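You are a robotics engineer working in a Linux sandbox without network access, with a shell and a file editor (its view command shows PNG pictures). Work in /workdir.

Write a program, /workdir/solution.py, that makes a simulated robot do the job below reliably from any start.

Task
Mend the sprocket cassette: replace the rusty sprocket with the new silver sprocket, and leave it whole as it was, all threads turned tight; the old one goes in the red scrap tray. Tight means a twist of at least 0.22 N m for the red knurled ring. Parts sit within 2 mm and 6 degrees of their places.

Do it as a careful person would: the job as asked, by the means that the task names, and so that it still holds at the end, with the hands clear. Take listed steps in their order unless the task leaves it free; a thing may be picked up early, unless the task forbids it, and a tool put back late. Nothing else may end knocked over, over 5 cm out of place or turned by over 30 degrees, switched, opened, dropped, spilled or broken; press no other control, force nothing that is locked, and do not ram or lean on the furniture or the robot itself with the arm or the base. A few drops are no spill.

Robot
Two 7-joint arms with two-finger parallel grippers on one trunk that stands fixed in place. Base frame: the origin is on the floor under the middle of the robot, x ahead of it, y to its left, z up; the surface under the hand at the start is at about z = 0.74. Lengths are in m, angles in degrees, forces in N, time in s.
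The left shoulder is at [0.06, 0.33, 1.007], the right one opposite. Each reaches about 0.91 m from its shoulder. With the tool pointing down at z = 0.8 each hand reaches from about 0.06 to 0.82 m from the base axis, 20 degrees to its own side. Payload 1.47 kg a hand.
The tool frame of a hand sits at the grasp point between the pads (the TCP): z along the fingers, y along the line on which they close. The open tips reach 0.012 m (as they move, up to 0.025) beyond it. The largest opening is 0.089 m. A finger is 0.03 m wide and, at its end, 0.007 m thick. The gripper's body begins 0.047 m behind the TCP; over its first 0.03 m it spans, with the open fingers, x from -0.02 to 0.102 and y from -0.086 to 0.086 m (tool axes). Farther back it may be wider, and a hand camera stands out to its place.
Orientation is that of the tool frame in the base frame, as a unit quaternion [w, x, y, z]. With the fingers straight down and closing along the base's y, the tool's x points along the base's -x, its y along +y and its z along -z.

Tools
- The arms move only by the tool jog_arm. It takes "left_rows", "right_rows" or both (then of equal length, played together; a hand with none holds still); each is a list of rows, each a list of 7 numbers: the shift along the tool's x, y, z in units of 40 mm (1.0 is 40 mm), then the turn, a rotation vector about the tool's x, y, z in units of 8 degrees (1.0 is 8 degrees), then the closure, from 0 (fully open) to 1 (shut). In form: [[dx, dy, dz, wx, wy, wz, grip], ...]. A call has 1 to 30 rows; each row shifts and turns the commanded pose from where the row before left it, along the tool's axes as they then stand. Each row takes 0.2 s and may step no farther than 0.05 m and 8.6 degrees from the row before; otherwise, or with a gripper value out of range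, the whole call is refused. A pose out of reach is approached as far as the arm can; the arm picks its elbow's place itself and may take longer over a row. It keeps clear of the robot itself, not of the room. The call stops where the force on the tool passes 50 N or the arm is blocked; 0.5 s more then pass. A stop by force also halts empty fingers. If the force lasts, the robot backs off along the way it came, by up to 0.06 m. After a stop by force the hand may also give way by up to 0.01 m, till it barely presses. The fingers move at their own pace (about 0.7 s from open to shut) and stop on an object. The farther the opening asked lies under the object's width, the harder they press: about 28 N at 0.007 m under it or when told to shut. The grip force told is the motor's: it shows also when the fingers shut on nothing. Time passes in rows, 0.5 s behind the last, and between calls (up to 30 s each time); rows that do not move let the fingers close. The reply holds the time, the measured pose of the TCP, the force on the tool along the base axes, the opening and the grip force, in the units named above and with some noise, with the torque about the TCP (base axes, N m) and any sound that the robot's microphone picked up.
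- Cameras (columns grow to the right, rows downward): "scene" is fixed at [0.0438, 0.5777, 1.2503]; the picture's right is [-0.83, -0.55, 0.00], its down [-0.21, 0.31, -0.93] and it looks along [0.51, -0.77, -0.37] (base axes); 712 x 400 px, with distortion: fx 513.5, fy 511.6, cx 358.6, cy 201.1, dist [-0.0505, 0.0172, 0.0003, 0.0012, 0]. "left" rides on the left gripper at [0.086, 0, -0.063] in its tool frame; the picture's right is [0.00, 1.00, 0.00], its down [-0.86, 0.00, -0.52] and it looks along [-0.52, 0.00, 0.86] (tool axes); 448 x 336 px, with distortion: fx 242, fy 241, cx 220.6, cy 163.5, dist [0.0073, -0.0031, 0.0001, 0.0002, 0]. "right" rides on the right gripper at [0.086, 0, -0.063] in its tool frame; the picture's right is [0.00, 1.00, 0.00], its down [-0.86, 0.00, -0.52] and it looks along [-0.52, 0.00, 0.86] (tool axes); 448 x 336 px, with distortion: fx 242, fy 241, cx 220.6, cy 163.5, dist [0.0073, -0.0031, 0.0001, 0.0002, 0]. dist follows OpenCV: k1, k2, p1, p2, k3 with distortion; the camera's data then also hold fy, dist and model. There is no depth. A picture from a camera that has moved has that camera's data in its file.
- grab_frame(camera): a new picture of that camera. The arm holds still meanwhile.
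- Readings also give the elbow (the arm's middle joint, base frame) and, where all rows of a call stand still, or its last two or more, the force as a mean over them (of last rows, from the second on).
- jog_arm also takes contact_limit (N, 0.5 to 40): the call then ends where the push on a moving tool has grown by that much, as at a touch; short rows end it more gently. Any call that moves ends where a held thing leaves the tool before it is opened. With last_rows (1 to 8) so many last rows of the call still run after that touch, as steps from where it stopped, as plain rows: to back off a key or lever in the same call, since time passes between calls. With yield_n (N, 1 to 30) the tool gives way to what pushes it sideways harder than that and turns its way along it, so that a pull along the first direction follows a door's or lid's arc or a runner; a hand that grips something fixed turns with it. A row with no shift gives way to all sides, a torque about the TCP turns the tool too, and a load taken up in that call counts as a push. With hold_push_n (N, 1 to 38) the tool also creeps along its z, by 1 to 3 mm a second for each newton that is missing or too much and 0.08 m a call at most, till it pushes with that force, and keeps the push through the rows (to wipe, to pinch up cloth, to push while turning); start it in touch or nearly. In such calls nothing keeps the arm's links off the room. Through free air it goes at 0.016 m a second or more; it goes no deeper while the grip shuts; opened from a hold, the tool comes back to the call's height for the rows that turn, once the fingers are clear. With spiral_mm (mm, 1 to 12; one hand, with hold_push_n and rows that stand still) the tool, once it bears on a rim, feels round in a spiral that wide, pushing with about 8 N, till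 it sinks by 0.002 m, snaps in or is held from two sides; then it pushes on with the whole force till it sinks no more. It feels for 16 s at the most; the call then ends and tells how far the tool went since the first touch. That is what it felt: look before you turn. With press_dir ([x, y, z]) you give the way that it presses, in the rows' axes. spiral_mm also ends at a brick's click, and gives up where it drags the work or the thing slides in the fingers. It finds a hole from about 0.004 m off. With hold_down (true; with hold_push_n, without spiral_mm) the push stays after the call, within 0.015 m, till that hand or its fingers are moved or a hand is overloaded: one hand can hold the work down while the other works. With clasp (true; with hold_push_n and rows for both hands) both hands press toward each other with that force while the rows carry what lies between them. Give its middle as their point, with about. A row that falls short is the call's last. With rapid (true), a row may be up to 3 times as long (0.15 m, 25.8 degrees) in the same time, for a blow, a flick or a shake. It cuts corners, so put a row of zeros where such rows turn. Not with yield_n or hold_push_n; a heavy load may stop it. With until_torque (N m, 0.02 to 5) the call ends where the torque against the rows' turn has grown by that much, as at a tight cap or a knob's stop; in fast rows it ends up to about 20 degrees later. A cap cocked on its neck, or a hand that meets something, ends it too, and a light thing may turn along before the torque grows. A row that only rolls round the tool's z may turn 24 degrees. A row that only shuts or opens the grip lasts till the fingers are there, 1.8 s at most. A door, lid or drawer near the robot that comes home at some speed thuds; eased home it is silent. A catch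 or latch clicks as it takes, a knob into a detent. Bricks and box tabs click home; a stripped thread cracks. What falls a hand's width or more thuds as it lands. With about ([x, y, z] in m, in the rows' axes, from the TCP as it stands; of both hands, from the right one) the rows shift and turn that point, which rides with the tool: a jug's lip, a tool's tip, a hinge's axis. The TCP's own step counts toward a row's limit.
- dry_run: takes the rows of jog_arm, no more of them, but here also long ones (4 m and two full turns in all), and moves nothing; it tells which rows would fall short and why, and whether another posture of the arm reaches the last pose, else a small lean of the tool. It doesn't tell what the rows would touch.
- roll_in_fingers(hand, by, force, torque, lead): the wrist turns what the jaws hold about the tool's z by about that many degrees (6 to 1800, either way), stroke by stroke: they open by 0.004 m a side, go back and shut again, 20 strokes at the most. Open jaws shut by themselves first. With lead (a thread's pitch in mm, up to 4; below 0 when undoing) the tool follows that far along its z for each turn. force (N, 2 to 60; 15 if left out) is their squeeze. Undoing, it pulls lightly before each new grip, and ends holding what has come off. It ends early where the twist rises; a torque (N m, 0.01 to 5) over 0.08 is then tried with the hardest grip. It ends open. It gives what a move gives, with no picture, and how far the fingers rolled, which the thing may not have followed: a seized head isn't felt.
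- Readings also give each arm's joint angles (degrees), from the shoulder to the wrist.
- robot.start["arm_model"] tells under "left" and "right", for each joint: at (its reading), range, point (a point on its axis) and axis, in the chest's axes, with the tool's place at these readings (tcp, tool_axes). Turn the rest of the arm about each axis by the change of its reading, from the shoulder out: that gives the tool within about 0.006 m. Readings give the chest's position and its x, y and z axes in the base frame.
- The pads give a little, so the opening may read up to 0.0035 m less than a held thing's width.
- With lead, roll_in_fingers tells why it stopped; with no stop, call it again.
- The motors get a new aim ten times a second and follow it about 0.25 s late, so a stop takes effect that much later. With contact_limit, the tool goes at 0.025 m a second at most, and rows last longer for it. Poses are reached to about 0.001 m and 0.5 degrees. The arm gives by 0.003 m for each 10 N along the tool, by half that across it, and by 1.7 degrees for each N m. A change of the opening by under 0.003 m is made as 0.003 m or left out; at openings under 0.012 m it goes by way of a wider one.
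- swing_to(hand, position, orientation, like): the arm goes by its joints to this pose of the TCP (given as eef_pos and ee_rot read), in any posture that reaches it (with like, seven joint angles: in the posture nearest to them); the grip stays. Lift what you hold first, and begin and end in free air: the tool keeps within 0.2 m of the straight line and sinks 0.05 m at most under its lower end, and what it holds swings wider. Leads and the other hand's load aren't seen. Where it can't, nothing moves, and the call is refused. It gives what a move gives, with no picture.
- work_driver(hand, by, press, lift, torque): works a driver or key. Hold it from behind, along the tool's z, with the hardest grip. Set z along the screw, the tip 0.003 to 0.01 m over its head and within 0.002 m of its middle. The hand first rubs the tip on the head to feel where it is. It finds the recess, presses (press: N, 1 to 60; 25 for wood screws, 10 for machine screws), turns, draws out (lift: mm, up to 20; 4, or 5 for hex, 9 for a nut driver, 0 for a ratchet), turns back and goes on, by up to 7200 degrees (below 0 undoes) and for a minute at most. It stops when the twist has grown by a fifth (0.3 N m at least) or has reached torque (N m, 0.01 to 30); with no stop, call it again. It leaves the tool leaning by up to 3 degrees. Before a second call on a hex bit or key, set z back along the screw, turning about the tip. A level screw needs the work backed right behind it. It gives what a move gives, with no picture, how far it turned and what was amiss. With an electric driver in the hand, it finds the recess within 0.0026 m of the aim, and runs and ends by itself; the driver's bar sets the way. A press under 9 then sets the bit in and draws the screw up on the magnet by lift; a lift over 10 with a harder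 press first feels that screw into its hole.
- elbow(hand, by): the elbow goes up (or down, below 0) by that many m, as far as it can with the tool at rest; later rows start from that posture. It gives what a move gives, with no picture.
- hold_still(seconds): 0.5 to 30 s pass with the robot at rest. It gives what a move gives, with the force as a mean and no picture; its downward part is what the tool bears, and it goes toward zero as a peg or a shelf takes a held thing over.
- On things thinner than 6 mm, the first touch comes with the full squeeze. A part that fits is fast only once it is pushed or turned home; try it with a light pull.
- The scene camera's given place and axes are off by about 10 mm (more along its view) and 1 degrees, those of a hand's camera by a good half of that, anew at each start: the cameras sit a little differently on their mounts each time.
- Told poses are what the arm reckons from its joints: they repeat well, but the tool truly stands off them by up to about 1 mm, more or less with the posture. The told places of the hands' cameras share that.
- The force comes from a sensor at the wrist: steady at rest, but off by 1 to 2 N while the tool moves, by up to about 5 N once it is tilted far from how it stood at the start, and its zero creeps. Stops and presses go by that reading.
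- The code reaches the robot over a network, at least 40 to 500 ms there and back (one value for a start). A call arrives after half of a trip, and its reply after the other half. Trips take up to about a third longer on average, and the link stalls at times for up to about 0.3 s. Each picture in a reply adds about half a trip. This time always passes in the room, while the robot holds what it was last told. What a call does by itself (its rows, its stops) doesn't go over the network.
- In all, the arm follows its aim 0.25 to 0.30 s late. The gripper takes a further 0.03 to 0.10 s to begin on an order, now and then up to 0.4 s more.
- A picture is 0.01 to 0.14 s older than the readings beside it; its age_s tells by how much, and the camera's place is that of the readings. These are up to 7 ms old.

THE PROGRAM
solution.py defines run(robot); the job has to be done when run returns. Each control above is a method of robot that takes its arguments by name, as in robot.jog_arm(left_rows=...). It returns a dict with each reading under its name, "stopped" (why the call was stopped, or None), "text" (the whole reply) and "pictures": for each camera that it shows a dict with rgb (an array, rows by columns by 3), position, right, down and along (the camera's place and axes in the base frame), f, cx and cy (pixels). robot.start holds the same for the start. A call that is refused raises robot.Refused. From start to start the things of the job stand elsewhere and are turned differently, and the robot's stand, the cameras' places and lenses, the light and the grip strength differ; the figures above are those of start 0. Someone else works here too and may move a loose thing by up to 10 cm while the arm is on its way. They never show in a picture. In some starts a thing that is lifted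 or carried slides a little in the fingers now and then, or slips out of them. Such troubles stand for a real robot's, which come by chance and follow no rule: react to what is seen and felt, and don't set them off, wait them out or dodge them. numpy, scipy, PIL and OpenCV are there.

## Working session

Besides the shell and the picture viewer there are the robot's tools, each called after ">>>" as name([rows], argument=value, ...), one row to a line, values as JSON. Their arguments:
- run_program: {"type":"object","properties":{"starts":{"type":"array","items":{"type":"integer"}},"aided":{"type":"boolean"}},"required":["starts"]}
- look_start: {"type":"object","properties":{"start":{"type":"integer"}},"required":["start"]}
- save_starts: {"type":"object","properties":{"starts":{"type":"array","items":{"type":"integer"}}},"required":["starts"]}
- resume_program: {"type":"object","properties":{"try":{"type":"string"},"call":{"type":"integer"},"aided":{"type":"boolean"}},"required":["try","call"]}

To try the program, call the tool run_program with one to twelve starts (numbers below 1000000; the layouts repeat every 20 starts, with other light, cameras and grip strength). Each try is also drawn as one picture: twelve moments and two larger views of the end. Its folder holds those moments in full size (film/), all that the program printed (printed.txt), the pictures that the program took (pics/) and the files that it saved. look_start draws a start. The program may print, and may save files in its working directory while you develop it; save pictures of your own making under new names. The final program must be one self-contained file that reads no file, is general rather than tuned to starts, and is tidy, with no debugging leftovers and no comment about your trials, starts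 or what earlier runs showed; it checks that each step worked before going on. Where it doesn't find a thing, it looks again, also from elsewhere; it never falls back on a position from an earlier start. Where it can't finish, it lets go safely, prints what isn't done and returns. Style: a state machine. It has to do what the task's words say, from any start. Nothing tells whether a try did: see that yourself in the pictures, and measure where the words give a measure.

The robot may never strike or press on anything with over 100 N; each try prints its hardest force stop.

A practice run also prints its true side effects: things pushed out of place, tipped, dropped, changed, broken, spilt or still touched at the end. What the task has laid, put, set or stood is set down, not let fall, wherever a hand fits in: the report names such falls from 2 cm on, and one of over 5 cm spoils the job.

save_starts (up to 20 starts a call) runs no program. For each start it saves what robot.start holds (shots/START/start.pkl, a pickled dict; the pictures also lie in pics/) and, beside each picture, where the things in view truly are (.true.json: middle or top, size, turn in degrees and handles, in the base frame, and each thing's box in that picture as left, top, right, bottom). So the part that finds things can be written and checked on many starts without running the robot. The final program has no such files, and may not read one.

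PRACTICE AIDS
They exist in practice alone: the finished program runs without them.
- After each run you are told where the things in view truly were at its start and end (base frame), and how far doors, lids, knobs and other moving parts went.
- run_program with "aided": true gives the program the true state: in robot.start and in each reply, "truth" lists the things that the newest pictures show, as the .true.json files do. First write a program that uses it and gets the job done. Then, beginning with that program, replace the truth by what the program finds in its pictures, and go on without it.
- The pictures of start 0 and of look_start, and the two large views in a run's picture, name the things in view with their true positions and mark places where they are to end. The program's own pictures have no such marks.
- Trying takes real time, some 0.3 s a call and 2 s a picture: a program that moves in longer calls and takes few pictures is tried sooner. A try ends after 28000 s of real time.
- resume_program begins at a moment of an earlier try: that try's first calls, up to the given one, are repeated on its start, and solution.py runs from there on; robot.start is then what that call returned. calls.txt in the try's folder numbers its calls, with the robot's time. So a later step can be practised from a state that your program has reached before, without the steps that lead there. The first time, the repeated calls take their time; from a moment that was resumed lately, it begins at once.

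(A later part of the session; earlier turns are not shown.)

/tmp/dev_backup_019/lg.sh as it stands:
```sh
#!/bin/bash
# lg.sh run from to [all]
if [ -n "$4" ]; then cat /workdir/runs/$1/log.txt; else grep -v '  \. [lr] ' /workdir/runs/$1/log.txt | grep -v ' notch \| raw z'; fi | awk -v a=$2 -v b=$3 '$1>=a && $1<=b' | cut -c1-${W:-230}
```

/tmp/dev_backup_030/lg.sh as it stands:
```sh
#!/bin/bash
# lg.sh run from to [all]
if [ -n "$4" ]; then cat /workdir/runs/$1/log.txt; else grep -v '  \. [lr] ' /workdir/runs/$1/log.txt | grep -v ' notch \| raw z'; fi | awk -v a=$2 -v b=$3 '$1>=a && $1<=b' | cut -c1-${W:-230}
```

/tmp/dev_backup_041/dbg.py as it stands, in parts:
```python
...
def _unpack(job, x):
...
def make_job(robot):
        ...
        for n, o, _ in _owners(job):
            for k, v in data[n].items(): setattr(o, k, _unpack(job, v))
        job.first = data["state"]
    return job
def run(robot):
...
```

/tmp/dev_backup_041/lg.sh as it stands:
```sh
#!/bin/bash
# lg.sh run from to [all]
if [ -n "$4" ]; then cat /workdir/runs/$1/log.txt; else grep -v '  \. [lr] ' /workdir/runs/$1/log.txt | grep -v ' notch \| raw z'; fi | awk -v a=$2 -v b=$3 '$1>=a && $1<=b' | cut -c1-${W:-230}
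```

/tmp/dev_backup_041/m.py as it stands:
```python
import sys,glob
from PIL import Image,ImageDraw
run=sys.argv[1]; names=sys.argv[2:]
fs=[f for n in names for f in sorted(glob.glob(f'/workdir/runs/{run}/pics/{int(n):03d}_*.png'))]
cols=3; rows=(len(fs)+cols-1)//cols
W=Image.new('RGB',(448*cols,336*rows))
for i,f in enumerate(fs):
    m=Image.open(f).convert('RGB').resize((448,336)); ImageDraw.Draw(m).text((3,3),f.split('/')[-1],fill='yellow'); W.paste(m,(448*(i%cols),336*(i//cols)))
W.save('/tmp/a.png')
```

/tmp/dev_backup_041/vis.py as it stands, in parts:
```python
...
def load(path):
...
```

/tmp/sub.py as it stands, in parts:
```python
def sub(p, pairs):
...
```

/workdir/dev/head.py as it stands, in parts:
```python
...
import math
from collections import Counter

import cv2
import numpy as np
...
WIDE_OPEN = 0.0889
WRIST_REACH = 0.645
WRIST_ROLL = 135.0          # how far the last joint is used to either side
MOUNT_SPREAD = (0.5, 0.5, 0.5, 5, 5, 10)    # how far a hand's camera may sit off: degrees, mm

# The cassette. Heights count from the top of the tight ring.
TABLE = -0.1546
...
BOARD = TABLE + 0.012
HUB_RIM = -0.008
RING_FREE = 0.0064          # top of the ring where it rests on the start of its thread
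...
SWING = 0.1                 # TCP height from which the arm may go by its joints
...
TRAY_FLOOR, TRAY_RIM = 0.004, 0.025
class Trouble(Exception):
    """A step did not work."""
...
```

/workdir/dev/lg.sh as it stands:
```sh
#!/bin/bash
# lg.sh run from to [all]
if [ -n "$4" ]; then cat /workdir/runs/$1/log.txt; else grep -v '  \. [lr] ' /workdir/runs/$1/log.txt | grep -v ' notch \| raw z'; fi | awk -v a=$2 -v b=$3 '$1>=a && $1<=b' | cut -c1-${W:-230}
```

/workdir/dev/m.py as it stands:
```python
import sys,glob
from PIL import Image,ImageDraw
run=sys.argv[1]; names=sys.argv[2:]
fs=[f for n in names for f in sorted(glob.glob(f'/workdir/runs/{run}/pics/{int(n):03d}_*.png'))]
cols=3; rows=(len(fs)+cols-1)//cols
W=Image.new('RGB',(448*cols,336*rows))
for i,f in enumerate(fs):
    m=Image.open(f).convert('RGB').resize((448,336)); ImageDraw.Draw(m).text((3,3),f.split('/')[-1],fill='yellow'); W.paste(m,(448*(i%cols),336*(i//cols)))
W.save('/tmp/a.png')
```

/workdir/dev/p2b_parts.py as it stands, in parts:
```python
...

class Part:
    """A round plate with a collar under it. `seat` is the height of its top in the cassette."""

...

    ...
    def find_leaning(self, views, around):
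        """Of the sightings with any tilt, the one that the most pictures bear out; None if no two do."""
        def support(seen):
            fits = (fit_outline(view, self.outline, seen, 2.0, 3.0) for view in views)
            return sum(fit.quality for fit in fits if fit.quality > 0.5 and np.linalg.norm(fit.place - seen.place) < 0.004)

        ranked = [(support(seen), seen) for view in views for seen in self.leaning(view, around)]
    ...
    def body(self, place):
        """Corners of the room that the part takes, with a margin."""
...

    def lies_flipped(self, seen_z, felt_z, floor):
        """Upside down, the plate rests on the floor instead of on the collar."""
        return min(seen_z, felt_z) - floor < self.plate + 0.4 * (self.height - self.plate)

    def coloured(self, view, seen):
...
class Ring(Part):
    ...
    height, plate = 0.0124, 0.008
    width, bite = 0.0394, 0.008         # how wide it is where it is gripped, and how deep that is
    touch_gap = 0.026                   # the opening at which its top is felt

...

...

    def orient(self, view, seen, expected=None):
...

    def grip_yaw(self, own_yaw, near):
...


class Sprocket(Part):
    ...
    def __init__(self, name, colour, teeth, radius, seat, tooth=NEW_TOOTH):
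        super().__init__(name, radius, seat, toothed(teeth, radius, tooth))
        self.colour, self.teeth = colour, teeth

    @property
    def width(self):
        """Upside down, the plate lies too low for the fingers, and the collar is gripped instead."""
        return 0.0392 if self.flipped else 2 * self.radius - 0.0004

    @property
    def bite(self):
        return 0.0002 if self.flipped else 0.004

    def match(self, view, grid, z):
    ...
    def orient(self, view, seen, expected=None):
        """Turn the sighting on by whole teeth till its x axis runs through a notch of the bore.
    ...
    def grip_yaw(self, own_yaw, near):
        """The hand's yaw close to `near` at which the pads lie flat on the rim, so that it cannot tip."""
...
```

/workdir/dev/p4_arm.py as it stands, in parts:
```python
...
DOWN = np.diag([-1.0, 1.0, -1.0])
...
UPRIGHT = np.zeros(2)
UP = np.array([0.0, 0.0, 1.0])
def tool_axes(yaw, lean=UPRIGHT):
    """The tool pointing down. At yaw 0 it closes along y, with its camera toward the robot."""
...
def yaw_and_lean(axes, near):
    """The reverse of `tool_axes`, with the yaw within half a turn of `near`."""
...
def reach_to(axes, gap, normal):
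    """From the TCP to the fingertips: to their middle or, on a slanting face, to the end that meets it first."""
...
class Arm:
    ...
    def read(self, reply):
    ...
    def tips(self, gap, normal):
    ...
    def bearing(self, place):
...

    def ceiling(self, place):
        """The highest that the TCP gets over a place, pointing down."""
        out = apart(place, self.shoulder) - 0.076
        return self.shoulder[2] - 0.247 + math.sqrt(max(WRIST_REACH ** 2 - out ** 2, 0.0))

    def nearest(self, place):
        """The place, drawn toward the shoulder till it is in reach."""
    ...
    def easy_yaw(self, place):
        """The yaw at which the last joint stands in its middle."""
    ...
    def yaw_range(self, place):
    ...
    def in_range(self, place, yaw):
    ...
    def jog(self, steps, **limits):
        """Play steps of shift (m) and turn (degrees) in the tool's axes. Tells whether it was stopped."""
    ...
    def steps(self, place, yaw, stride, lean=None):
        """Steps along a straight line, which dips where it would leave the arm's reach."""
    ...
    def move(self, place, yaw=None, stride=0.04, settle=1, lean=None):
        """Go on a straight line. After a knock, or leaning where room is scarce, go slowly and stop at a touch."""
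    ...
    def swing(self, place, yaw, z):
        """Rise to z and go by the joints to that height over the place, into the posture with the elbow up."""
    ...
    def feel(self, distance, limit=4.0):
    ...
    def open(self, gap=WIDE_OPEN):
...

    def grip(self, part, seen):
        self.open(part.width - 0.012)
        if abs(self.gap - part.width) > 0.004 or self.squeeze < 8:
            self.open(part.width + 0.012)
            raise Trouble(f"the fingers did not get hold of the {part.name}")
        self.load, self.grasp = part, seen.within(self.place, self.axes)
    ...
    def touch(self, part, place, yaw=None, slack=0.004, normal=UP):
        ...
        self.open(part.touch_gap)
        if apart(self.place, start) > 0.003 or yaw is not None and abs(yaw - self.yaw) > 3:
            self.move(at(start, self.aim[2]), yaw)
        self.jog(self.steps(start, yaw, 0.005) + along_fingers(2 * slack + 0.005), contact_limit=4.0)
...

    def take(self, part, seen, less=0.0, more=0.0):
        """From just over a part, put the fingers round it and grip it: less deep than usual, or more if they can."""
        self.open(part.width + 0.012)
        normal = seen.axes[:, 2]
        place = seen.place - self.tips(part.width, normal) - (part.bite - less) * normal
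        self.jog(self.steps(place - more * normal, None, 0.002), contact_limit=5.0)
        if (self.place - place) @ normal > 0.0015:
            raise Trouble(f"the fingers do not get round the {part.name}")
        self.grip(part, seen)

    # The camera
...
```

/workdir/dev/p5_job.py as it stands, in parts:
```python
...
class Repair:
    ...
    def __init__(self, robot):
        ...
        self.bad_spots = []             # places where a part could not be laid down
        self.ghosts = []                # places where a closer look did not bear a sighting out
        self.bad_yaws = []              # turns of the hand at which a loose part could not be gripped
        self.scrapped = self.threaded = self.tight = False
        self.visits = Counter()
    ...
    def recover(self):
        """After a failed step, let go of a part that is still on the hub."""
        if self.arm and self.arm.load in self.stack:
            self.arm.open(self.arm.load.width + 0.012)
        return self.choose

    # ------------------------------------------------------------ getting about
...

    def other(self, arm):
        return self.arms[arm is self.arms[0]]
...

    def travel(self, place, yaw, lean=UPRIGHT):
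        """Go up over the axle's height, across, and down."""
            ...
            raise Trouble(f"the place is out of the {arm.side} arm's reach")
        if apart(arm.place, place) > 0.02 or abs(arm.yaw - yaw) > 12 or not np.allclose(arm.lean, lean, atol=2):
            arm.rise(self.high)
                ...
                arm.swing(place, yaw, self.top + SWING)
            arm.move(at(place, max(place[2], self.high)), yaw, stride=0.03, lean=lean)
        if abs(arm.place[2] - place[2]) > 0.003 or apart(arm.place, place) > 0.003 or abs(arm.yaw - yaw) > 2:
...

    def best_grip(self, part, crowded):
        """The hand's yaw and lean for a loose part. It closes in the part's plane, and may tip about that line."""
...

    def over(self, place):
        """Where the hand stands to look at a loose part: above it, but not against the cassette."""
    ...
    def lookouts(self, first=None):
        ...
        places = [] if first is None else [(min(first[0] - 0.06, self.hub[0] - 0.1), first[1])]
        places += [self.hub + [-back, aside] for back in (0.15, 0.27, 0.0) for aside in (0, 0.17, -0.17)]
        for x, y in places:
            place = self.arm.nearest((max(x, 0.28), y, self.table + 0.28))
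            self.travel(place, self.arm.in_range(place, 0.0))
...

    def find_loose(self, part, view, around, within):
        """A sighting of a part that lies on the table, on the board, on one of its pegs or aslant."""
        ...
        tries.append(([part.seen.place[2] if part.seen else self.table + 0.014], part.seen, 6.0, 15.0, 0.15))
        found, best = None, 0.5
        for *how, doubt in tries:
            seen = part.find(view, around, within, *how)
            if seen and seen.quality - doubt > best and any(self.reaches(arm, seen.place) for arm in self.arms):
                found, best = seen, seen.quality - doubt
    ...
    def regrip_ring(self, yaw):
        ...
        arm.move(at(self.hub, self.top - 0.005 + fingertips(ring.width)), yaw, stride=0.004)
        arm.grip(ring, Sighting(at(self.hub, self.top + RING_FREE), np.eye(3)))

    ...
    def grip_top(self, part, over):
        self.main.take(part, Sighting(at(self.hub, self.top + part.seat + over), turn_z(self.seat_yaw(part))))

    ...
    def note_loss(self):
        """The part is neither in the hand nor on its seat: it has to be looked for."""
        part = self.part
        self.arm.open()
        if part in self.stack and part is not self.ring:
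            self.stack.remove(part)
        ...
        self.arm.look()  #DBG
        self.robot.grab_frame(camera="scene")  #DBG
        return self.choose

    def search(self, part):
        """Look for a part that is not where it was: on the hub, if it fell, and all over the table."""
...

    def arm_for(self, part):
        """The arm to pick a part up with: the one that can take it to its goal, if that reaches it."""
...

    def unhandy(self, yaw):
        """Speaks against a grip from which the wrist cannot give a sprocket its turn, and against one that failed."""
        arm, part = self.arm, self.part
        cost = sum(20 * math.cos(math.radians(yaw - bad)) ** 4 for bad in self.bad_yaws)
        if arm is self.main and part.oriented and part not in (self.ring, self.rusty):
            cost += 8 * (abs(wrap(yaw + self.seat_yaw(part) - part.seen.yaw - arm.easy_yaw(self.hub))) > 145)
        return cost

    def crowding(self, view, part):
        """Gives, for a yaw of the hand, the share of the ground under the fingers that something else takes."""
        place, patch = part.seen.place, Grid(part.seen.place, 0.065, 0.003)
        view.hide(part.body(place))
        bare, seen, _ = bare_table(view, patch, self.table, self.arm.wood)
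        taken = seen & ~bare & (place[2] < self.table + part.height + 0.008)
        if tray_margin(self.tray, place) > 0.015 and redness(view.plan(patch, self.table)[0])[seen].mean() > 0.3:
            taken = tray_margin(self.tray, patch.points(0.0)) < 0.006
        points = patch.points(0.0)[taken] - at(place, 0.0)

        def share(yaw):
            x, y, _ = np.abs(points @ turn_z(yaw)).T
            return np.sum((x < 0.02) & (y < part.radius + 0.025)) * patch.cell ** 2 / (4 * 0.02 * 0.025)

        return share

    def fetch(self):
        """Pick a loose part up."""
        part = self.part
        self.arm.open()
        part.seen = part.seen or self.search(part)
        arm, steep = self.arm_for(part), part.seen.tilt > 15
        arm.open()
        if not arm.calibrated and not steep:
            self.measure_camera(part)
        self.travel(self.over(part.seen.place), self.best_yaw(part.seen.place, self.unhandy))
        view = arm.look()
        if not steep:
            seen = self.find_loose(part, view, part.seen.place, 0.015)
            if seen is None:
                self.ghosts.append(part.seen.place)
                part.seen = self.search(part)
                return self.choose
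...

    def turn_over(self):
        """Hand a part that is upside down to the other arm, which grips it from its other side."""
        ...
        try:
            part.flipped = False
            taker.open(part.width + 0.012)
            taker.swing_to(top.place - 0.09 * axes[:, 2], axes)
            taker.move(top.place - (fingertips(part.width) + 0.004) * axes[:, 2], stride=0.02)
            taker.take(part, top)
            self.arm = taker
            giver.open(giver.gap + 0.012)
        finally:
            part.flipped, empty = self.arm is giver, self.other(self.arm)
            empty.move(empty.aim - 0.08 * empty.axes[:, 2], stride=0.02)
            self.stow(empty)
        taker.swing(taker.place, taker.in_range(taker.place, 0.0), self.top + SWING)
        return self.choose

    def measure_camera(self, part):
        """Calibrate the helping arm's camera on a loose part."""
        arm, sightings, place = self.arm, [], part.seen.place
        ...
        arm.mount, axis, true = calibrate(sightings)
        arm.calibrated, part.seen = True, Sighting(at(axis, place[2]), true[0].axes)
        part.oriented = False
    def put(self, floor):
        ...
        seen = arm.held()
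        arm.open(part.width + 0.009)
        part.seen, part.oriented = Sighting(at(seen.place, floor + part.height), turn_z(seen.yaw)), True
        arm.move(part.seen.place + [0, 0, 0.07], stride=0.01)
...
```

View /tmp/a.png

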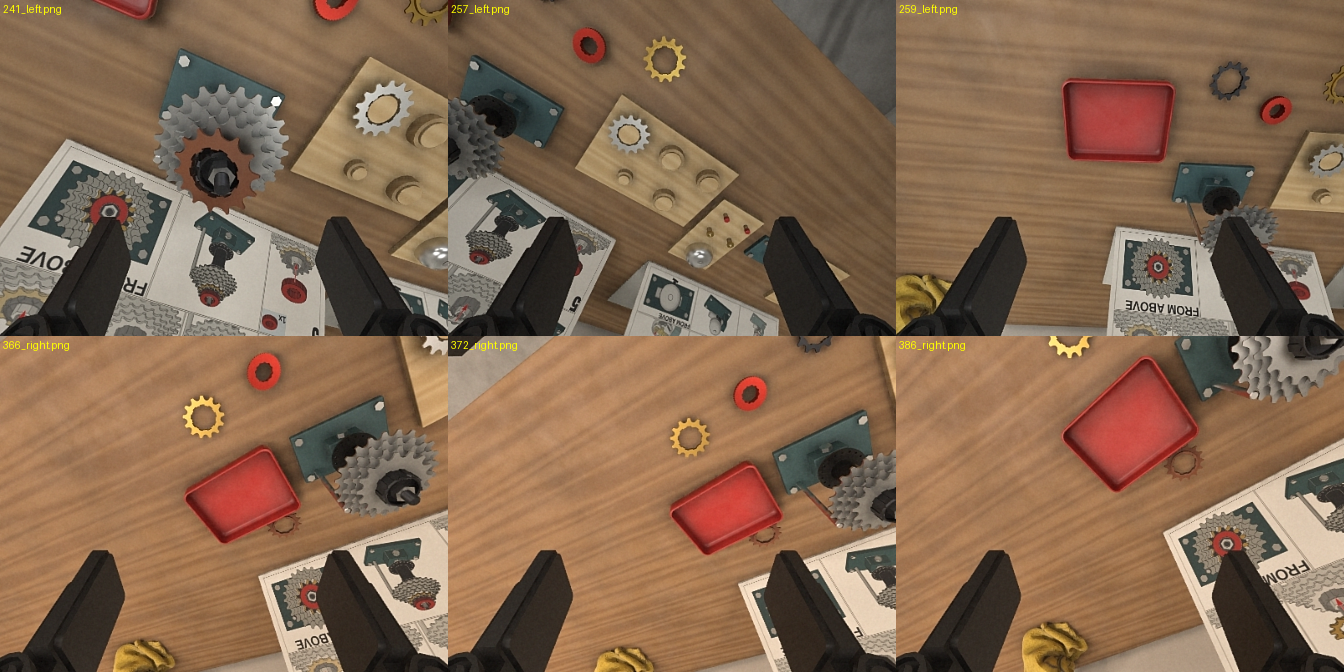

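```bash
cd /workdir; cp -r dev /tmp/dev_backup_049; cat /tmp/sub.py; cat dev/t10.py; cat dev/t8.py | head -30; cat dev/x3.py
```

```text
def sub(p, pairs):
    p='/workdir/dev/'+p
    s=open(p).read()
    for a,b in pairs:
        assert s.count(a)==1,(p,a,s.count(a))
        s=s.replace(a,b)
    open(p,'w').write(s)
exec(open('/workdir/dev/t8.py').read())
import copy,time
def tipped(view,pivot,turn):
    v=copy.copy(view); v.eye=pivot+(view.eye-pivot)@turn; v.axes=view.axes@turn; return v
LEANS=[turn_z(60*k/n)@[12*n,0,0] for n in range(1,6) for k in range(6*n)]
def aslant(self,view,around,within,top=5):
    grid=Grid(around,within+self.radius+0.002,0.001); G=[]
    sight=(view.eye-around)/np.linalg.norm(view.eye-around)
    for lean in LEANS:
        turn=turn_about(lean)
        if sight@turn[:,2]<0.35: continue
        score,yaw=self.match(tipped(view,around,turn),grid,around[2])
        best=peak(score*(grid.distance(around)<within))
        s=Sighting(at(grid.place(best),around[2])-around,turn_z(yaw[best]),score[best]).carried(around,turn); G.append(s)
    G.sort(key=lambda s:-s.quality)
    return [(g,fit_outline(view,self.outline,g,8.0,12.0)) for g in G[:top]]
silver=Sprocket("silver sprocket", "grey", 14, 0.0302, -0.018)
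black=Sprocket("black sprocket", "grey", 12, 0.0261, -0.008)
exec(open('/workdir/dev/t7.py').read())
def log(*a):
    if not str(a[0]).startswith('   '): _print(*[_fmt(x) for x in a])
def records(run):
    """(file, view, truth dict, state, part) for each hand picture of a run"""
    txt=open(f'runs/{run}/log.txt').read().split('\n'); truth={}; out=[]; state=('','');gap=0.0889
    sts=sorted(glob.glob(f'runs/{run}/state_*.pkl'),key=lambda f:int(f.split('_')[-1][:-4])); last=pickle.load(open(sts[-1],'rb'))
    files=[f for f in sorted(glob.glob(f'runs/{run}/pics/*.png')) if '000_' not in f and 'scene' not in f]
    for l in txt:
        if ' STATE ' in l: state=l.split(' STATE ')[1].rsplit('#',1)[0].strip()
        m=re.search(r' gap ([\d.]+)',l)
        if m: gap=float(m.group(1))/1000
        if ' PIC ' in l:
            for m in re.finditer(r'([a-z ]+) \[([-\d., ]+)\] y([-\d.]+) t([-\d.]+)',l):
                truth[m.group(1).strip()]=(np.array(eval(m.group(2))),float(m.group(3)),float(m.group(4)))
            if not files: break
            f=files.pop(0); side='left' if 'left' in f else 'right'
            p=loadpic(f); a=Arm.__new__(Arm); a.place,a.axes=toolpose(p); a.gap=gap; a.mount=last[side]['mount']; a.calibrated=last[side]['calibrated']; a.load=None
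            out.append((f,a,a.view(p),dict(truth),state))
    return out
def recal(run,top=0.8946):
    S=[]
    for v in views_of(run):
        r=ring.find_roughly(v,TR[int(run.split('start')[1])],top)
        b=r and big.under(v,r)
        S+=[(v,p,top+p.seat,s) for p,s in ((ring,r),(big,b)) if s]
    m,ax,true=calibrate(S)
    turns=np.array([t.yaw for (_,p,_,_),t in zip(S,true) if p is big])
    return m,ax,np.degrees(np.angle(np.exp(24j*np.radians(turns)).sum()))/24,wrap(turns,15),len(S)
TR={0:(.53,-.07),1:(.68,.08),2:(.58,.08),3:(.48,-.02),4:(.48,.08),5:(.53,-.07),6:(.53,-.07),7:(.58,-.02),8:(.63,.08),9:(.58,.08),10:(.63,-.02),16:(.68,.08)}
def run(robot):
    job = make_job(robot); part = job.part = job.arm.load
    try:
        job.turn_over(); job.lay_down()
        job.fallen = part
        job.run()
    except _Stop: print("test ends here")
```

```bash
cd /workdir; cat > /tmp/e1.py <<'E'
exec(open('/tmp/sub.py').read())
sub('head.py',[("from collections import Counter\n","from collections import Counter\nfrom typing import NamedTuple\n")])
sub('p2b_parts.py',[
('''class Part:
    """A round plate''','''class Hold(NamedTuple):
    """A way to grip a part."""
    width: float            # the opening at which the pads meet it
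    bite: float             # how far the fingertips go past its top
    more: float = 0.0       # how much farther they go where there is room
    aside: float = 0.0      # from its middle to the TCP: if so, one finger stands in the bore

    def place(self, seen, axes):
        """The TCP's place, for a hand with these axes."""
        normal = seen.axes[:, 2]
        return seen.place + self.aside * axes[:, 1] - self.bite * normal - reach_to(axes, self.width, normal)

    def ways(self, yaw):
        """The bearings of the fingers that stand outside the rim."""
        return [yaw + 90 * side for side in (1, -1) if side * self.aside >= 0]


class Part:
    """A round plate'''),
('''            return sum(fit.quality for fit in fits if fit.quality > 0.5 and np.linalg.norm(fit.place - seen.place) < 0.004)
''','''            near = (fit.quality for fit in fits if np.linalg.norm(fit.place - seen.place) < 0.004)
            return sum(quality for quality in near if quality > 0.5)
'''),
('''    width, bite = 0.0394, 0.008         # how wide it is where it is gripped, and how deep that is
''','''    width = 0.0394
    rim = upturned = Hold(width, 0.008)
    walls = ()
'''),
('''        self.colour, self.teeth = colour, teeth

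    @property
    def width(self):
        """Upside down, the plate lies too low for the fingers, and the collar is gripped instead."""
        return 0.0392 if self.flipped else 2 * self.radius - 0.0004

    @property
    def bite(self):
        return 0.0002 if self.flipped else 0.004
''','''        self.colour, self.teeth, self.width = colour, teeth, 2 * radius - 0.0004
        self.rim = Hold(self.width, 0.004)
        self.upturned = Hold(0.0392, 0.0002)    # on the collar: the plate lies too low for the fingers
        self.walls = [Hold(radius - 0.0085, 0.002, 0.004, side * (radius + 0.0085) / 2) for side in (1, -1)]
'''),
])
sub('p4_arm.py',[
('''    def ceiling(self, place):
        """The highest that the TCP gets over a place, pointing down."""
        out = apart(place, self.shoulder) - 0.076
        return self.shoulder[2] - 0.247 + math.sqrt(max(WRIST_REACH ** 2 - out ** 2, 0.0))
''','''    def ceiling(self, place, lean=UPRIGHT):
        """The highest that the TCP gets over a place."""
        outward = turn_z(self.bearing(place))[:, 0]
        wrist = turn_about([*lean, 0.0]) @ (0.247 * UP - 0.076 * outward)
        out = apart(at(place, 0.0) + wrist, self.shoulder)
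        return self.shoulder[2] - wrist[2] + math.sqrt(max(WRIST_REACH ** 2 - out ** 2, 0.0))
'''),
('''    def grip(self, part, seen):
        self.open(part.width - 0.012)
        if abs(self.gap - part.width) > 0.004 or self.squeeze < 8:
            self.open(part.width + 0.012)
''','''    def grip(self, part, seen, hold):
        self.open(0.002 if hold.aside else hold.width - 0.012)
        if self.gap > hold.width + 0.004 or self.gap < self.opening + 0.008 - 0.004 * bool(hold.aside) or self.squeeze < 8:
            self.open(hold.width + 0.012)
'''),
('''        if apart(self.place, start) > 0.003 or yaw is not None and abs(yaw - self.yaw) > 3:
''','''        if not self.lean.any() and (apart(self.place, start) > 0.003 or yaw is not None and abs(yaw - self.yaw) > 3):
'''),
('''    def take(self, part, seen, less=0.0, more=0.0):
        """From just over a part, put the fingers round it and grip it: less deep than usual, or more if they can."""
        self.open(part.width + 0.012)
        normal = seen.axes[:, 2]
        place = seen.place - self.tips(part.width, normal) - (part.bite - less) * normal
        self.jog(self.steps(place - more * normal, None, 0.002), contact_limit=5.0)
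        if (self.place - place) @ normal > 0.0015:
            raise Trouble(f"the fingers do not get round the {part.name}")
        self.grip(part, seen)
''','''    def take(self, part, seen, hold):
        """From just over a part, put the fingers round it and grip it."""
        self.open(hold.width + 0.012)
        place, normal = hold.place(seen, tool_axes(self.yaw, self.lean)), seen.axes[:, 2]
        self.jog(self.steps(place - hold.more * normal, None, 0.002), contact_limit=5.0)
        log("   take", hold, "deep", (place - self.place) @ normal * 1000)  #DBG
        if (self.place - place) @ normal > 0.0015:
            raise Trouble(f"the fingers do not get round the {part.name}")
        self.grip(part, seen, hold)
'''),
])
s=open('/workdir/dev/p5_job.py').read()
a=s.index("    def best_grip("); b=s.index("    def over(self")
best='''    def back(self, place, axes):
        """Where the hand stands before it reaches in: back along its fingers or, at the hub, straight above."""
        return place + (0.05 * UP if place[2] > self.top + self.largest.seat else -0.09 * axes[:, 2])

    def withdraw(self):
        """Draw the hand back the way that it has reached in, and set it upright."""
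        arm = self.arm
        place = self.back(arm.aim, arm.aim_axes)
        arm.feel(-0.012, limit=15.0)
        arm.move(place, stride=0.02)
        if arm.lean.any():
            arm.move(place, lean=UPRIGHT)

    def best_grip(self, part, crowded):
        """Hold, yaw and lean for a loose part. The hand closes in the part's plane, and may tip about that line."""
        seen, options = part.seen, []
        square = yaw_and_lean(seen.axes @ DOWN, 0.0)[1]
        holds = [part.rim, *part.walls] if apart(seen.place, self.hub) > 0.03 else [part.rim]
        turns = {round(part.grip_yaw(seen.yaw, yaw), 3) for yaw in self.yaws(seen.place)}
        for hold, turn in itertools.product(holds, turns):
            cost = self.unhandy(turn) + 12 * (bool(hold.aside) != bool(seen.tilt))
            for way in hold.ways(turn):
                cost += 100 * max(crowded(way) - 0.015, 0)
                cost += sum(10 * max(math.cos(math.radians(way - bad)), 0) ** 4 for bad in self.bad_ways)
            for tip in np.outer((0, 7) if hold.aside else (0, 7, 11, 15, 20, 25), (1, -1)).flat:
                yaw, lean = yaw_and_lean(tool_axes(turn, square) @ turn_about([0, tip, 0]), turn)
                lean = lean if np.linalg.norm(lean) > 5 else UPRIGHT
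                axes = tool_axes(yaw, lean)
                place = hold.place(seen, axes)
                start, camera = self.back(place, axes), place + axes @ CAMERA_BOX.T.T[0] * 0
                lowest = (CAMERA_BOX @ axes.T + place)[:, 2].min()
                if (self.clearance(place, axes) > 0 and self.arm.ceiling(start, lean) > start[2] - 0.01
                        and lowest > seen.place[2] + 0.008 and FORCE(hold, tip)):
                    options.append((cost + 2.5 * abs(tip) + self.awkwardness(place, yaw, lean), hold, yaw, lean))
        if not options:
            raise Trouble(f"the hand has no room to get at the {part.name}")
        return min(options, key=lambda option: option[0])[1:]

'''.replace("start, camera = self.back(place, axes), place + axes @ CAMERA_BOX.T.T[0] * 0","start = self.back(place, axes)")
s=s[:a]+best+s[b:]
a=s.index("    def search(self"); b=s.index("    def arm_for(")
s=s[:a]+'''    def leads(self, part):
        """Places where a part may lie, the likeliest first: the hub, clear sightings, faint ones, its colour."""
        if part is self.fallen:
            yield at(self.hub, self.top + HUB_RIM)
        views, faint = [], []
        for view in self.lookouts(self.missed_at):
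            views.append(view)
            seen = self.find_loose(part, view, self.arm.place, 0.35, least=0.35)
            log("   from afar", seen and (seen.place, seen.tilt, seen.quality))  #DBG
            if seen and seen.quality > 0.65:
                yield seen.place
            elif seen:
                faint.append(seen)
        faint = [seen.place for seen in sorted(faint, key=lambda seen: -seen.quality)]
        patches = part.patches(views, Grid(self.hub - [0.15, 0], 0.35, 0.002), self.table + 0.02)
        for pair in itertools.zip_longest(patches, faint):
            yield from (place for place in pair if place is not None)

    def search(self, part):
        """Find a part that is not where it was. Each lead is looked at from all round."""
        arm, tried = self.use(self.main), self.lying()
        arm.open()
        for place in self.leads(part):
            if any(apart(place, other) < 0.02 for other in tried) or not self.in_reach(place):
                continue
            tried.append(place)
            stand, views = arm.nearest((min(place[0], self.hub[0] + 0.05), place[1], self.high + 0.01)), []
            yaws = np.linspace(*arm.yaw_range(stand), 4)
            self.travel(stand, min(yaws[[0, 3]], key=lambda yaw: abs(yaw - arm.yaw)))
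            for yaw in sorted(yaws, key=lambda yaw: abs(yaw - arm.yaw)):
                arm.twist(yaw - arm.yaw)
                arm.move(stand, yaw)
                views.append(arm.look())
            seen = part.find_leaning(views, place)
            log("   lead", place, seen and (seen.place, seen.tilt, seen.quality))  #DBG
            if seen and self.in_reach(seen.place):
                return seen.levelled()
        raise Trouble(f"the {part.name} is not in sight")

'''+s[b:]
a=s.index("    def unhandy(self"); b=s.index("    def turn_over(")
s=s[:a]+'''    def unhandy(self, yaw):
        """Speaks against a grip from which the wrist cannot give a sprocket its turn."""
        arm, part = self.arm, self.part
        if arm is not self.main or not part.oriented or part in (self.ring, self.rusty):
            return 0
        return 8 * (abs(wrap(yaw + self.seat_yaw(part) - part.seen.yaw - arm.easy_yaw(self.hub))) > 145)

    def floor_under(self, part, top):
        """The height of what a level part lies on, given its top: the tray's floor, the board or the table."""
        if tray_margin(self.tray, top) > 0.015:
            return self.table + TRAY_FLOOR
        return self.top + BOARD if top[2] > self.top + BOARD + part.plate - 0.001 else self.table

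    def crowding(self, view, part):
        """Gives, for a finger at a bearing from the part, the share of its ground that something else takes."""
        place, patch = part.seen.place, Grid(part.seen.place, 0.065, 0.003)
        view.hide(part.body(place))
        bare, seen, _ = bare_table(view, patch, self.table, self.arm.wood)
        taken = seen & ~bare & (place[2] < self.table + part.height + 0.008)
        if tray_margin(self.tray, place) > 0.015 and redness(view.plan(patch, self.table)[0])[seen].mean() > 0.3:
            taken = tray_margin(self.tray, patch.points(0.0)) < 0.006
        points = patch.points(0.0)[taken] - at(place, 0.0)

        def share(way):
            out, across, _ = (points @ turn_z(way)).T
            return np.sum((abs(across) < 0.02) & (0 < out) & (out < part.radius + 0.025)) * patch.cell ** 2 / 0.002

        return share

    def fetch(self):
        """Go to a loose part and have a close look at it."""
        part, fresh = self.part, self.part.seen is None
        self.arm.open()
        if fresh:
            part.seen, part.oriented = self.search(part), False
        arm, level = self.arm_for(part), not part.seen.tilt
        arm.open()
        if level and not arm.calibrated:
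            self.measure_camera(part)
        self.travel(self.over(part.seen.place), self.best_yaw(part.seen.place, self.unhandy))
        view = arm.look()
        seen = level and self.find_loose(part, view, part.seen.place, 0.015)
        if seen:
            part.seen = part.orient(view, seen, part.seen.yaw if part.oriented else None).levelled()
            part.oriented = True
        elif not fresh:
            self.missed_at, part.seen = part.seen.place, None
            raise Trouble(f"the {part.name} is not where it was")
        return self.pick_up(part, view)

    def pick_up(self, part, view):
        """Grip the part that this view shows and lift it. One that is not held square is laid down first."""
        arm, seen, normal = self.arm, part.seen, part.seen.axes[:, 2]
        hold, yaw, lean = self.best_grip(part, self.crowding(view, part))
        axes, awkward = tool_axes(yaw, lean), seen.tilt or lean.any() or hold.aside
        place = hold.place(seen, axes)
        log("   seen", part.name, seen.place * 1000, seen.yaw, seen.tilt, seen.quality, "yaw", arm.yaw, yaw, "lean", lean, "room", self.clearance(place, axes), hold)  #DBG
        self.bad_ways += hold.ways(yaw)
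        self.missed_at, part.flipped = seen.place, False
        if awkward:
            part.seen = None        # if this fails, it may have shifted
        if awkward or abs(yaw - arm.yaw) > 25:
            self.travel(self.back(place, axes), yaw)
            arm.move(self.back(place, axes), yaw, lean=lean)
        if hold.aside:
            arm.open(hold.width + 0.012)
            arm.move(place + 0.012 * normal, stride=0.005)
        else:
            top = arm.touch(part, seen.place, yaw, normal=normal)
            if not -0.003 < top - seen.place[2] < 0.0045:
                raise Trouble(f"the {part.name} is not where it was seen")
            lowest = at(seen.place, min(top, seen.place[2]))
            if not seen.tilt and part.lies_flipped(lowest[2] - self.floor_under(part, lowest)):
                part.flipped, hold = True, part.upturned
                top = min(top, seen.place[2] + 0.001)       # the fingertips may have felt the collar
            hold = hold._replace(bite=min(hold.bite, top - self.table - 0.0008), more=min(0.0002 * seen.tilt, 0.005))
            seen = seen.at_height(top, view.eye)
        arm.take(part, seen, hold)
        part.seen, self.fallen, self.bad_ways = None, None, []
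        self.withdraw()
        if not part.flipped:
            arm.inspect_load()
        return self.lay_down if awkward and part is not self.rusty else self.choose

'''+s[b:]
open('/workdir/dev/p5_job.py','w').write(s)
sub('p2b_parts.py',[('''    def lies_flipped(self, seen_z, felt_z, floor):
        """Upside down, the plate rests on the floor instead of on the collar."""
        return min(seen_z, felt_z) - floor < self.plate + 0.4 * (self.height - self.plate)
''','''    def lies_flipped(self, top):
        """Judged by the plate's top over the floor: upside down, it does not rest on the collar."""
        return top < self.plate + 0.4 * (self.height - self.plate)
''')])
sub('head.py',[("import copy\n","import copy\nimport itertools\n"),
("# The cassette. Heights","CAMERA_BOX = np.array([(x, y, -0.047) for x in (-0.05, 0.102) for y in (-0.035, 0.035)])    # in the tool frame\nFORCE = lambda hold, tip: True  #DBG\n\n# The cassette. Heights")])
sub('p5_job.py',[
('''        self.ghosts = []                # places where a closer look did not bear a sighting out
        self.bad_yaws = []              # turns of the hand at which a loose part could not be gripped
''','''        self.missed_at = None           # where a part was last missed
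        self.bad_ways = []              # bearings from a loose part at which a finger may have had no room
'''),
('''        """After a failed step, let go of a part that is still on the hub."""
        if self.arm and self.arm.load in self.stack:
            self.arm.open(self.arm.load.width + 0.012)
        return self.choose
''','''        """After a failed step, let go of a part that is still on the hub, and get the hand out of a tight place."""
        arm = self.arm or self.arms[0]
        if arm.load in self.stack:
            arm.open(arm.gap + 0.012)
        if arm.lean.any() or arm.place[2] < self.table + 0.07:
            self.withdraw()
        return self.choose
'''),
('''    def other(self, arm):''','''    def in_reach(self, place):
        return any(self.reaches(arm, place) for arm in self.arms)

    def other(self, arm):'''),
("    def travel(self, place, yaw, lean=UPRIGHT):","    def travel(self, place, yaw):"),
(" or abs(arm.yaw - yaw) > 12 or not np.allclose(arm.lean, lean, atol=2):"," or abs(arm.yaw - yaw) > 12:"),
("yaw, stride=0.03, lean=lean)","yaw, stride=0.03, lean=UPRIGHT)"),
('''        places += [self.hub + [-back, aside] for back in (0.15, 0.27, 0.0) for aside in (0, 0.17, -0.17)]
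''','''        places += [self.hub + [-back, aside] for back in (0.15, 0.27, 0.0) for aside in (0, 0.17, -0.17)]
        places += [self.hub + [-0.1, aside * self.arm.sign] for aside in (0.4, 0.6)]
'''),
("    def find_loose(self, part, view, around, within):","    def find_loose(self, part, view, around, within, least=0.5):"),
("        found, best = None, 0.5\n","        found, best = None, least\n"),
("and any(self.reaches(arm, seen.place) for arm in self.arms):","and self.in_reach(seen.place):"),
("        arm.grip(ring, Sighting(at(self.hub, self.top + RING_FREE), np.eye(3)))","        arm.grip(ring, Sighting(at(self.hub, self.top + RING_FREE), np.eye(3)), ring.rim)"),
("        self.main.take(part, Sighting(at(self.hub, self.top + part.seat + over), turn_z(self.seat_yaw(part))))",
 "        top = at(self.hub, self.top + part.seat + over)\n        self.main.take(part, Sighting(top, turn_z(self.seat_yaw(part))), part.rim)"),
('''        part = self.part
        self.arm.open()
        if part in self.stack and part is not self.ring:''','''        part, self.missed_at = self.part, self.arm.place
        self.arm.open(min(self.arm.gap + 0.024, WIDE_OPEN))
        if part in self.stack and part is not self.ring:'''),
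('''        self.robot.grab_frame(camera="scene")  #DBG
        return self.choose''','''        self.robot.grab_frame(camera="scene")  #DBG
        return self.recover'''),
("        arm.open(part.width + 0.009)\n","        arm.open(arm.gap + 0.009)\n"),
('''            part.flipped = False
            taker.open(''','''            taker.open('''),
("            taker.take(part, top)\n","            taker.take(part, top, part.rim)\n"),
('''            giver.open(giver.gap + 0.012)
        finally:
            part.flipped, empty = self.arm is giver, self.other(self.arm)
            empty.move(empty.aim - 0.08 * empty.axes[:, 2], stride=0.02)
            self.stow(empty)
        taker.swing(taker.place, taker.in_range(taker.place, 0.0), self.top + SWING)
        return self.choose
''','''            giver.open(giver.gap + 0.012)
        except Trouble as trouble:
            print(trouble)
        holder, empty = self.arm, self.other(self.arm)
        part.flipped = holder is giver
        empty.move(empty.aim - 0.08 * empty.axes[:, 2], stride=0.02)
        self.stow(empty)
        holder.swing(holder.place, holder.in_range(holder.place, 0.0), self.top + SWING)
        return self.lay_down if part.flipped else self.choose
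'''),
])
E
python3 /tmp/e1.py; python3 dev/build.py; grep -n 'bad_yaws\|ghosts\|\.bite\|part.width' solution.py | cut -c1-150
```

```text
1860 lines
370:        return seen.place + self.aside * axes[:, 1] - self.bite * normal - reach_to(axes, self.width, normal)
1279:            arm.open(part.width + 0.012)
1626:            hold = hold._replace(bite=min(hold.bite, top - self.table - 0.0008), more=min(0.0002 * seen.tilt, 0.005))
1644:            taker.open(part.width + 0.012)
1646:            taker.move(top.place - (fingertips(part.width) + 0.004) * axes[:, 2], stride=0.02)
```

```bash
cd /workdir; cat > /tmp/e2.py <<'E'
exec(open('/tmp/sub.py').read())
sub('head.py',[("CAMERA_BOX = np.array([(x, y, -0.047) for x in (-0.05, 0.102) for y in (-0.035, 0.035)])    # in the tool frame\n","")," ".join([]) and None or ("MOUNT_SPREAD =","HAND_CORNERS = np.array([(x, side * y, z) for side in (1, -1)       # of its camera, links and body; tool frame\n                         for x, y, z in ((0.102, 0.035, -0.047), (0, 0.075, -0.047), (-0.045, 0.02, -0.08))])\nMOUNT_SPREAD =")])
sub('p4_arm.py',[('''        self.open(0.002 if hold.aside else hold.width - 0.012)
        if self.gap > hold.width + 0.004 or self.gap < self.opening + 0.008 - 0.004 * bool(hold.aside) or self.squeeze < 8:
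''','''        least = 0.006 if hold.aside else hold.width - 0.004     # the wall may be as thin as the collar
        self.open(max(least - 0.008, 0.001))
        if not least < self.gap < hold.width + 0.004 or self.squeeze < 8:
''')])
sub('p5_job.py',[
('''                lowest = (CAMERA_BOX @ axes.T + place)[:, 2].min()
                if (self.clearance(place, axes) > 0 and self.arm.ceiling(start, lean) > start[2] - 0.01
                        and lowest > seen.place[2] + 0.008 and FORCE(hold, tip)):
''','''                if not FORCE(hold, tip): continue  #DBG
                room = min(self.clearance(place, axes), place[2] + min(HAND_CORNERS @ axes[2]) - self.table - 0.015)
                if room > 0 and self.arm.ceiling(start, lean) > start[2] - 0.01:
'''),
("        arm, level = self.arm_for(part), not part.seen.tilt\n","        arm, level = self.arm_for(part), not (fresh and part.seen.tilt)\n"),
("Sighting(at(axis, place[2]), true[0].axes)","Sighting(at(axis, place[2]), turn_z(true[0].yaw))"),
])
sub('dbg.py',[("            for k, v in data[n].items(): setattr(o, k, _unpack(job, v))\n","            for k, v in data[n].items(): setattr(o, k, _unpack(job, v))\n        if job.missed_at is None and job.arm: job.missed_at = job.arm.place\n")])
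E
python3 /tmp/e2.py
cat > dev/x8.py <<'E'
class _Done(Exception): pass
def run(robot):
    job = make_job(robot); part = job.fallen or job.part
    put = Repair.put
    def _put(self, floor):
        self.arm.look(); put(self, floor); self.arm.look()
        if not part.flipped and PUTS[0] <= 0: raise _Done
        PUTS[0] -= 1
    def _fit(self): self.arm.look(); raise _Done
    _fit.__name__ = "fit"
    Repair.put, Repair.fit = _put, _fit
    try: job.run()
    except _Done: print("test ends here")
PUTS = [1]
E
python3 dev/build.py resume=runs/047_start3/state_230.pkl dev/x8.py
```

```text
1880 lines
```

>>> resume_program(try="047_start3", call=230, aided=true)

```text
start 3: the program ran to its end; ended at 2264 s after 928 calls; force stops 0; side effects: cassette rusty was dropped, not set down; picture: runs/050_start3/film.png
truly, at the start (base frame, m): new silver sprocket middle [0.365, 0.118, 0.766], turned -98.0 degrees; gold sprocket middle [0.48, -0.02, 0.879], turned -90.0 degrees; black sprocket middle [0.48, -0.02, 0.884], turned -90.0 degrees; red knurled ring middle [0.48, -0.02, 0.888], turned -90.0 degrees; rusty sprocket middle [0.48, -0.02, 0.874], turned -90.0 degrees; scrap tray top [0.437, -0.208, 0.744], turned -79.0 degrees; red scrap tray middle [0.437, -0.208, 0.752], turned -79.0 degrees; sprocket board middle [0.413, 0.188, 0.754], turned -98.0 degrees
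truly, at the end (base frame, m): new silver sprocket middle [0.365, 0.118, 0.766], turned -98.0 degrees; gold sprocket middle [0.3, -0.147, 0.742], turned 18.0 degrees; black sprocket middle [0.312, 0.025, 0.742], turned -90.0 degrees; red knurled ring middle [0.336, -0.064, 0.746], turned -175.0 degrees; rusty sprocket middle [0.462, -0.108, 0.756], turned -57.0 degrees; scrap tray top [0.437, -0.208, 0.744], turned -78.0 degrees; red peg cap middle [0.455, 0.42, 0.763], turned -90.0 degrees; red peg cap middle [0.455, 0.368, 0.763], turned -90.0 degrees; brass striker ring middle [0.501, 0.42, 0.763], turned -90.0 degrees; brass striker ring middle [0.501, 0.368, 0.763], turned -90.0 degrees; dome board middle [0.517, 0.394, 0.752], turned -90.0 degrees; sprocket board middle [0.413, 0.188, 0.754], turned -98.0 degrees; bell dome middle [0.565, 0.394, 0.765], turned -90.0 degrees; red scrap tray middle [0.437, -0.208, 0.752], turned -78.0 degrees
605s the right arm did not get where it was sent
747s the right arm did not get where it was sent
893s the right arm did not get where it was sent
1039s the right arm did not get where it was sent
1186s the right arm did not get where it was sent
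1336s the right arm did not get where it was sent
1491s the right arm did not get where it was sent
1646s the right arm did not get where it was sent
1801s the right arm did not get where it was sent
1955s the right arm did not get where it was sent
2108s the right arm did not get where it was sent
2260s the right arm did not get where it was sent
2264s Not done: the rusty sprocket is not in the scrap tray; the silver sprocket is not on the hub; the gold sprocket is not on the hub; the black sprocket is not on the hub; the red ring is not on the hub; the ring is not tightened.
```

```bash
cd /workdir; W=220 dev/lg.sh 050_start3 0 9999 | grep -v 'PIC [0-9]* $\|afar None' | head -40
```

```text
   0.0 STATE fetch rusty sprocket #230
 441.6       PIC 233 new silver sprocket [0.365, 0.118, 0.766] y-98.0 t0; gold sprocket [0.3, -0.147, 0.742] y18.0 t0; black sprocket [0.312, 0.025, 0.742] y-90.0 t0; red knurled ring [0.336, -0.064, 0.746] y-175.0 t0; r
 452.0    leaning []
 452.0    lead [0.4801 -0.0196 0.8871] None
 474.8    from afar [[0.3049 0.0375 0.7675] 3.87 0.3884]
 485.3    from afar [[0.3085 0.0247 0.7442] 3.96 0.452]
 489.9    from afar [[0.3091 0.0272 0.7445] 4.57 0.4953]
 495.8    from afar [[0.3078 0.0214 0.744] 9.81 0.4657]
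 523.0    patch [0.4641 -0.1076] 0.2464
 543.1    leaning []
 543.1    lead [0.4641 -0.1076 0.7605] None
 543.1    patch [0.6581 -0.0116] 0.0167
 566.1    leaning []
 566.1    lead [0.6581 -0.0116 0.7605] None
 566.1    patch [0.3981 0.3144] 0.0044
 588.1    leaning []
 588.1    lead [0.3981 0.3144 0.7605] None
 588.1    patch [0.2081 -0.3376] 0.0041
 605.2 PRINT the right arm did not get where it was sent
 605.2 STATE fetch rusty sprocket #320
 622.0    leaning []
 622.0    lead [0.4801 -0.0196 0.8871] None
 632.3    from afar [[0.3093 0.0228 0.7435] 0.8163 0.3901]
 636.2    from afar [[0.3096 0.0228 0.7433] 1.73 0.4726]
 640.8    from afar [[0.3065 0.0363 0.7659] 2.03 0.4505]
 651.4    from afar [[0.3089 0.0241 0.7427] 3.80 0.5125]
 656.1    from afar [[0.3107 0.0281 0.7432] 4.41 0.5206]
 661.9    from afar [[0.3048 0.0141 0.7553] 5.23 0.3879]
 688.6    patch [0.4641 -0.1076] 0.2463
 708.7    leaning []
 708.7    lead [0.4641 -0.1076 0.7605] None
 708.7    patch [0.6561 -0.0116] 0.018
 731.7    leaning []
 731.7    lead [0.6561 -0.0116 0.7605] None
 731.7    patch [0.2081 -0.3396] 0.0045
 747.2 PRINT the right arm did not get where it was sent
 747.2 STATE fetch rusty sprocket #396
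 764.0    leaning []
 764.0    lead [0.4801 -0.0196 0.8871] None
 778.4    from afar [[0.309 0.0228 0.7439] 2.08 0.3897]
```

```bash
cd /workdir; grep -m1 'PIC 233' runs/050_start3/log.txt | grep -o 'rusty[^;]*'; W=230 dev/lg.sh 050_start3 523 544 all | grep PIC | cut -c1-40;  W=230 dev/lg.sh 050_start3 590 606 all | cut -c1-330; ls runs/050_start3/pics/*right.png | sed 's/.*\///' | head -30 | tr '\n' ' '
```

```text
rusty sprocket [0.462, -0.108, 0.756] y-57.0 t34
 523.0       PIC 269 
 532.5       PIC 273 
 536.1       PIC 276 
 539.6       PIC 279 
 543.1       PIC 282 
 594.8       . r #313 3 [374.40 268.90 995.10] -252.75 off [0.1 0.4 -0.] J [73 54 -33 34 26 95 128] F [-0.1 0.6 -0.3] T [-0.08 -0.01 0.] gap 88.80 0.  
 598.5       . r #314 swing_to [207.70 -337.30 995.10] -318.06 off [-0.4 0.3 -0.] J [-5 -73 1 159 1 94 133] F [0.3 0.8 -0.4] T [-0.12 0.05 -0.01] gap 88.80 0.  
 600.0       . r #315 3 [208.40 -337.50 951.10] -317.91 off [0.3 0.1 -0.] J [-6 -76 2 167 2 89 133] F [0.2 0.8 -0.1] T [-0.11 0.03 0.] gap 88.80 0.  
 601.1       . r #316 1 [208.50 -337.50 951.30] -317.91 off [0.4 0.1 0.2] J [-6 -76 2 167 2 89 133] F [0.2 0.7 -0.3] T [-0.1 0.03 0.01] gap 88.80 0.  
 602.4       . r #317 2 [208.40 -337.50 951.20] -317.91 off [0.3 0.1 0.1] J [-6 -76 2 167 2 89 133] F [0.4 0.8 -0.5] T [-0.11 0.07 0.01] gap 88.80 0.  
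 602.4       PIC 318 
 604.2       . r #319 4 [208.30 -337.60 951.40] -287.66 off [0.2 0. 0.3] J [4 -76 -5 167 -5 89 111] F [-0.3 0.7 -0.3] T [-0.1 -0.04 0.01] gap 88.80 0.  right hand out of reach, approached as far as the arm can: row 2 (row 2: the a
 605.2       . r #320 9 [208.30 -337.60 951.30] -287.98 off [0.2 0. 0.2] J [4 -76 -5 167 -5 89 111] F [-0.3 0.6 0.] T [-0.09 -0.04 0.] gap 88.80 0.  right hand out of reach, approached as far as the arm can: row 1 (row 1: the arm 
 605.2 PRINT the right arm did not get where it was sent
 605.2 STATE fetch rusty sprocket #320
1001_right.png 1004_right.png 1007_right.png 1010_right.png 1014_right.png 1016_right.png 1019_right.png 1021_right.png 1023_right.png 1025_right.png 1027_right.png 1029_right.png 1031_right.png 1033_right.png 1035_right.png 1038_right.png 1042_right.png 1045_right.png 1048_right.png 1051_right.png 1057_right.png 1060_right.png 1063_right.png 1066_right.png 1073_right.png 1079_right.png 1082_right.png 1085_right.png 1088_right.png 1092_right.png 
```

```bash
cd /workdir; python3 dev/m.py 050_start3 $(ls runs/050_start3/pics/*right.png | sed 's/.*\///;s/_.*//' | sort -n | awk '$1>0' | sed -n '5,6p;17,20p' | sed 's/^0*//')
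```

```text
(no output)
```

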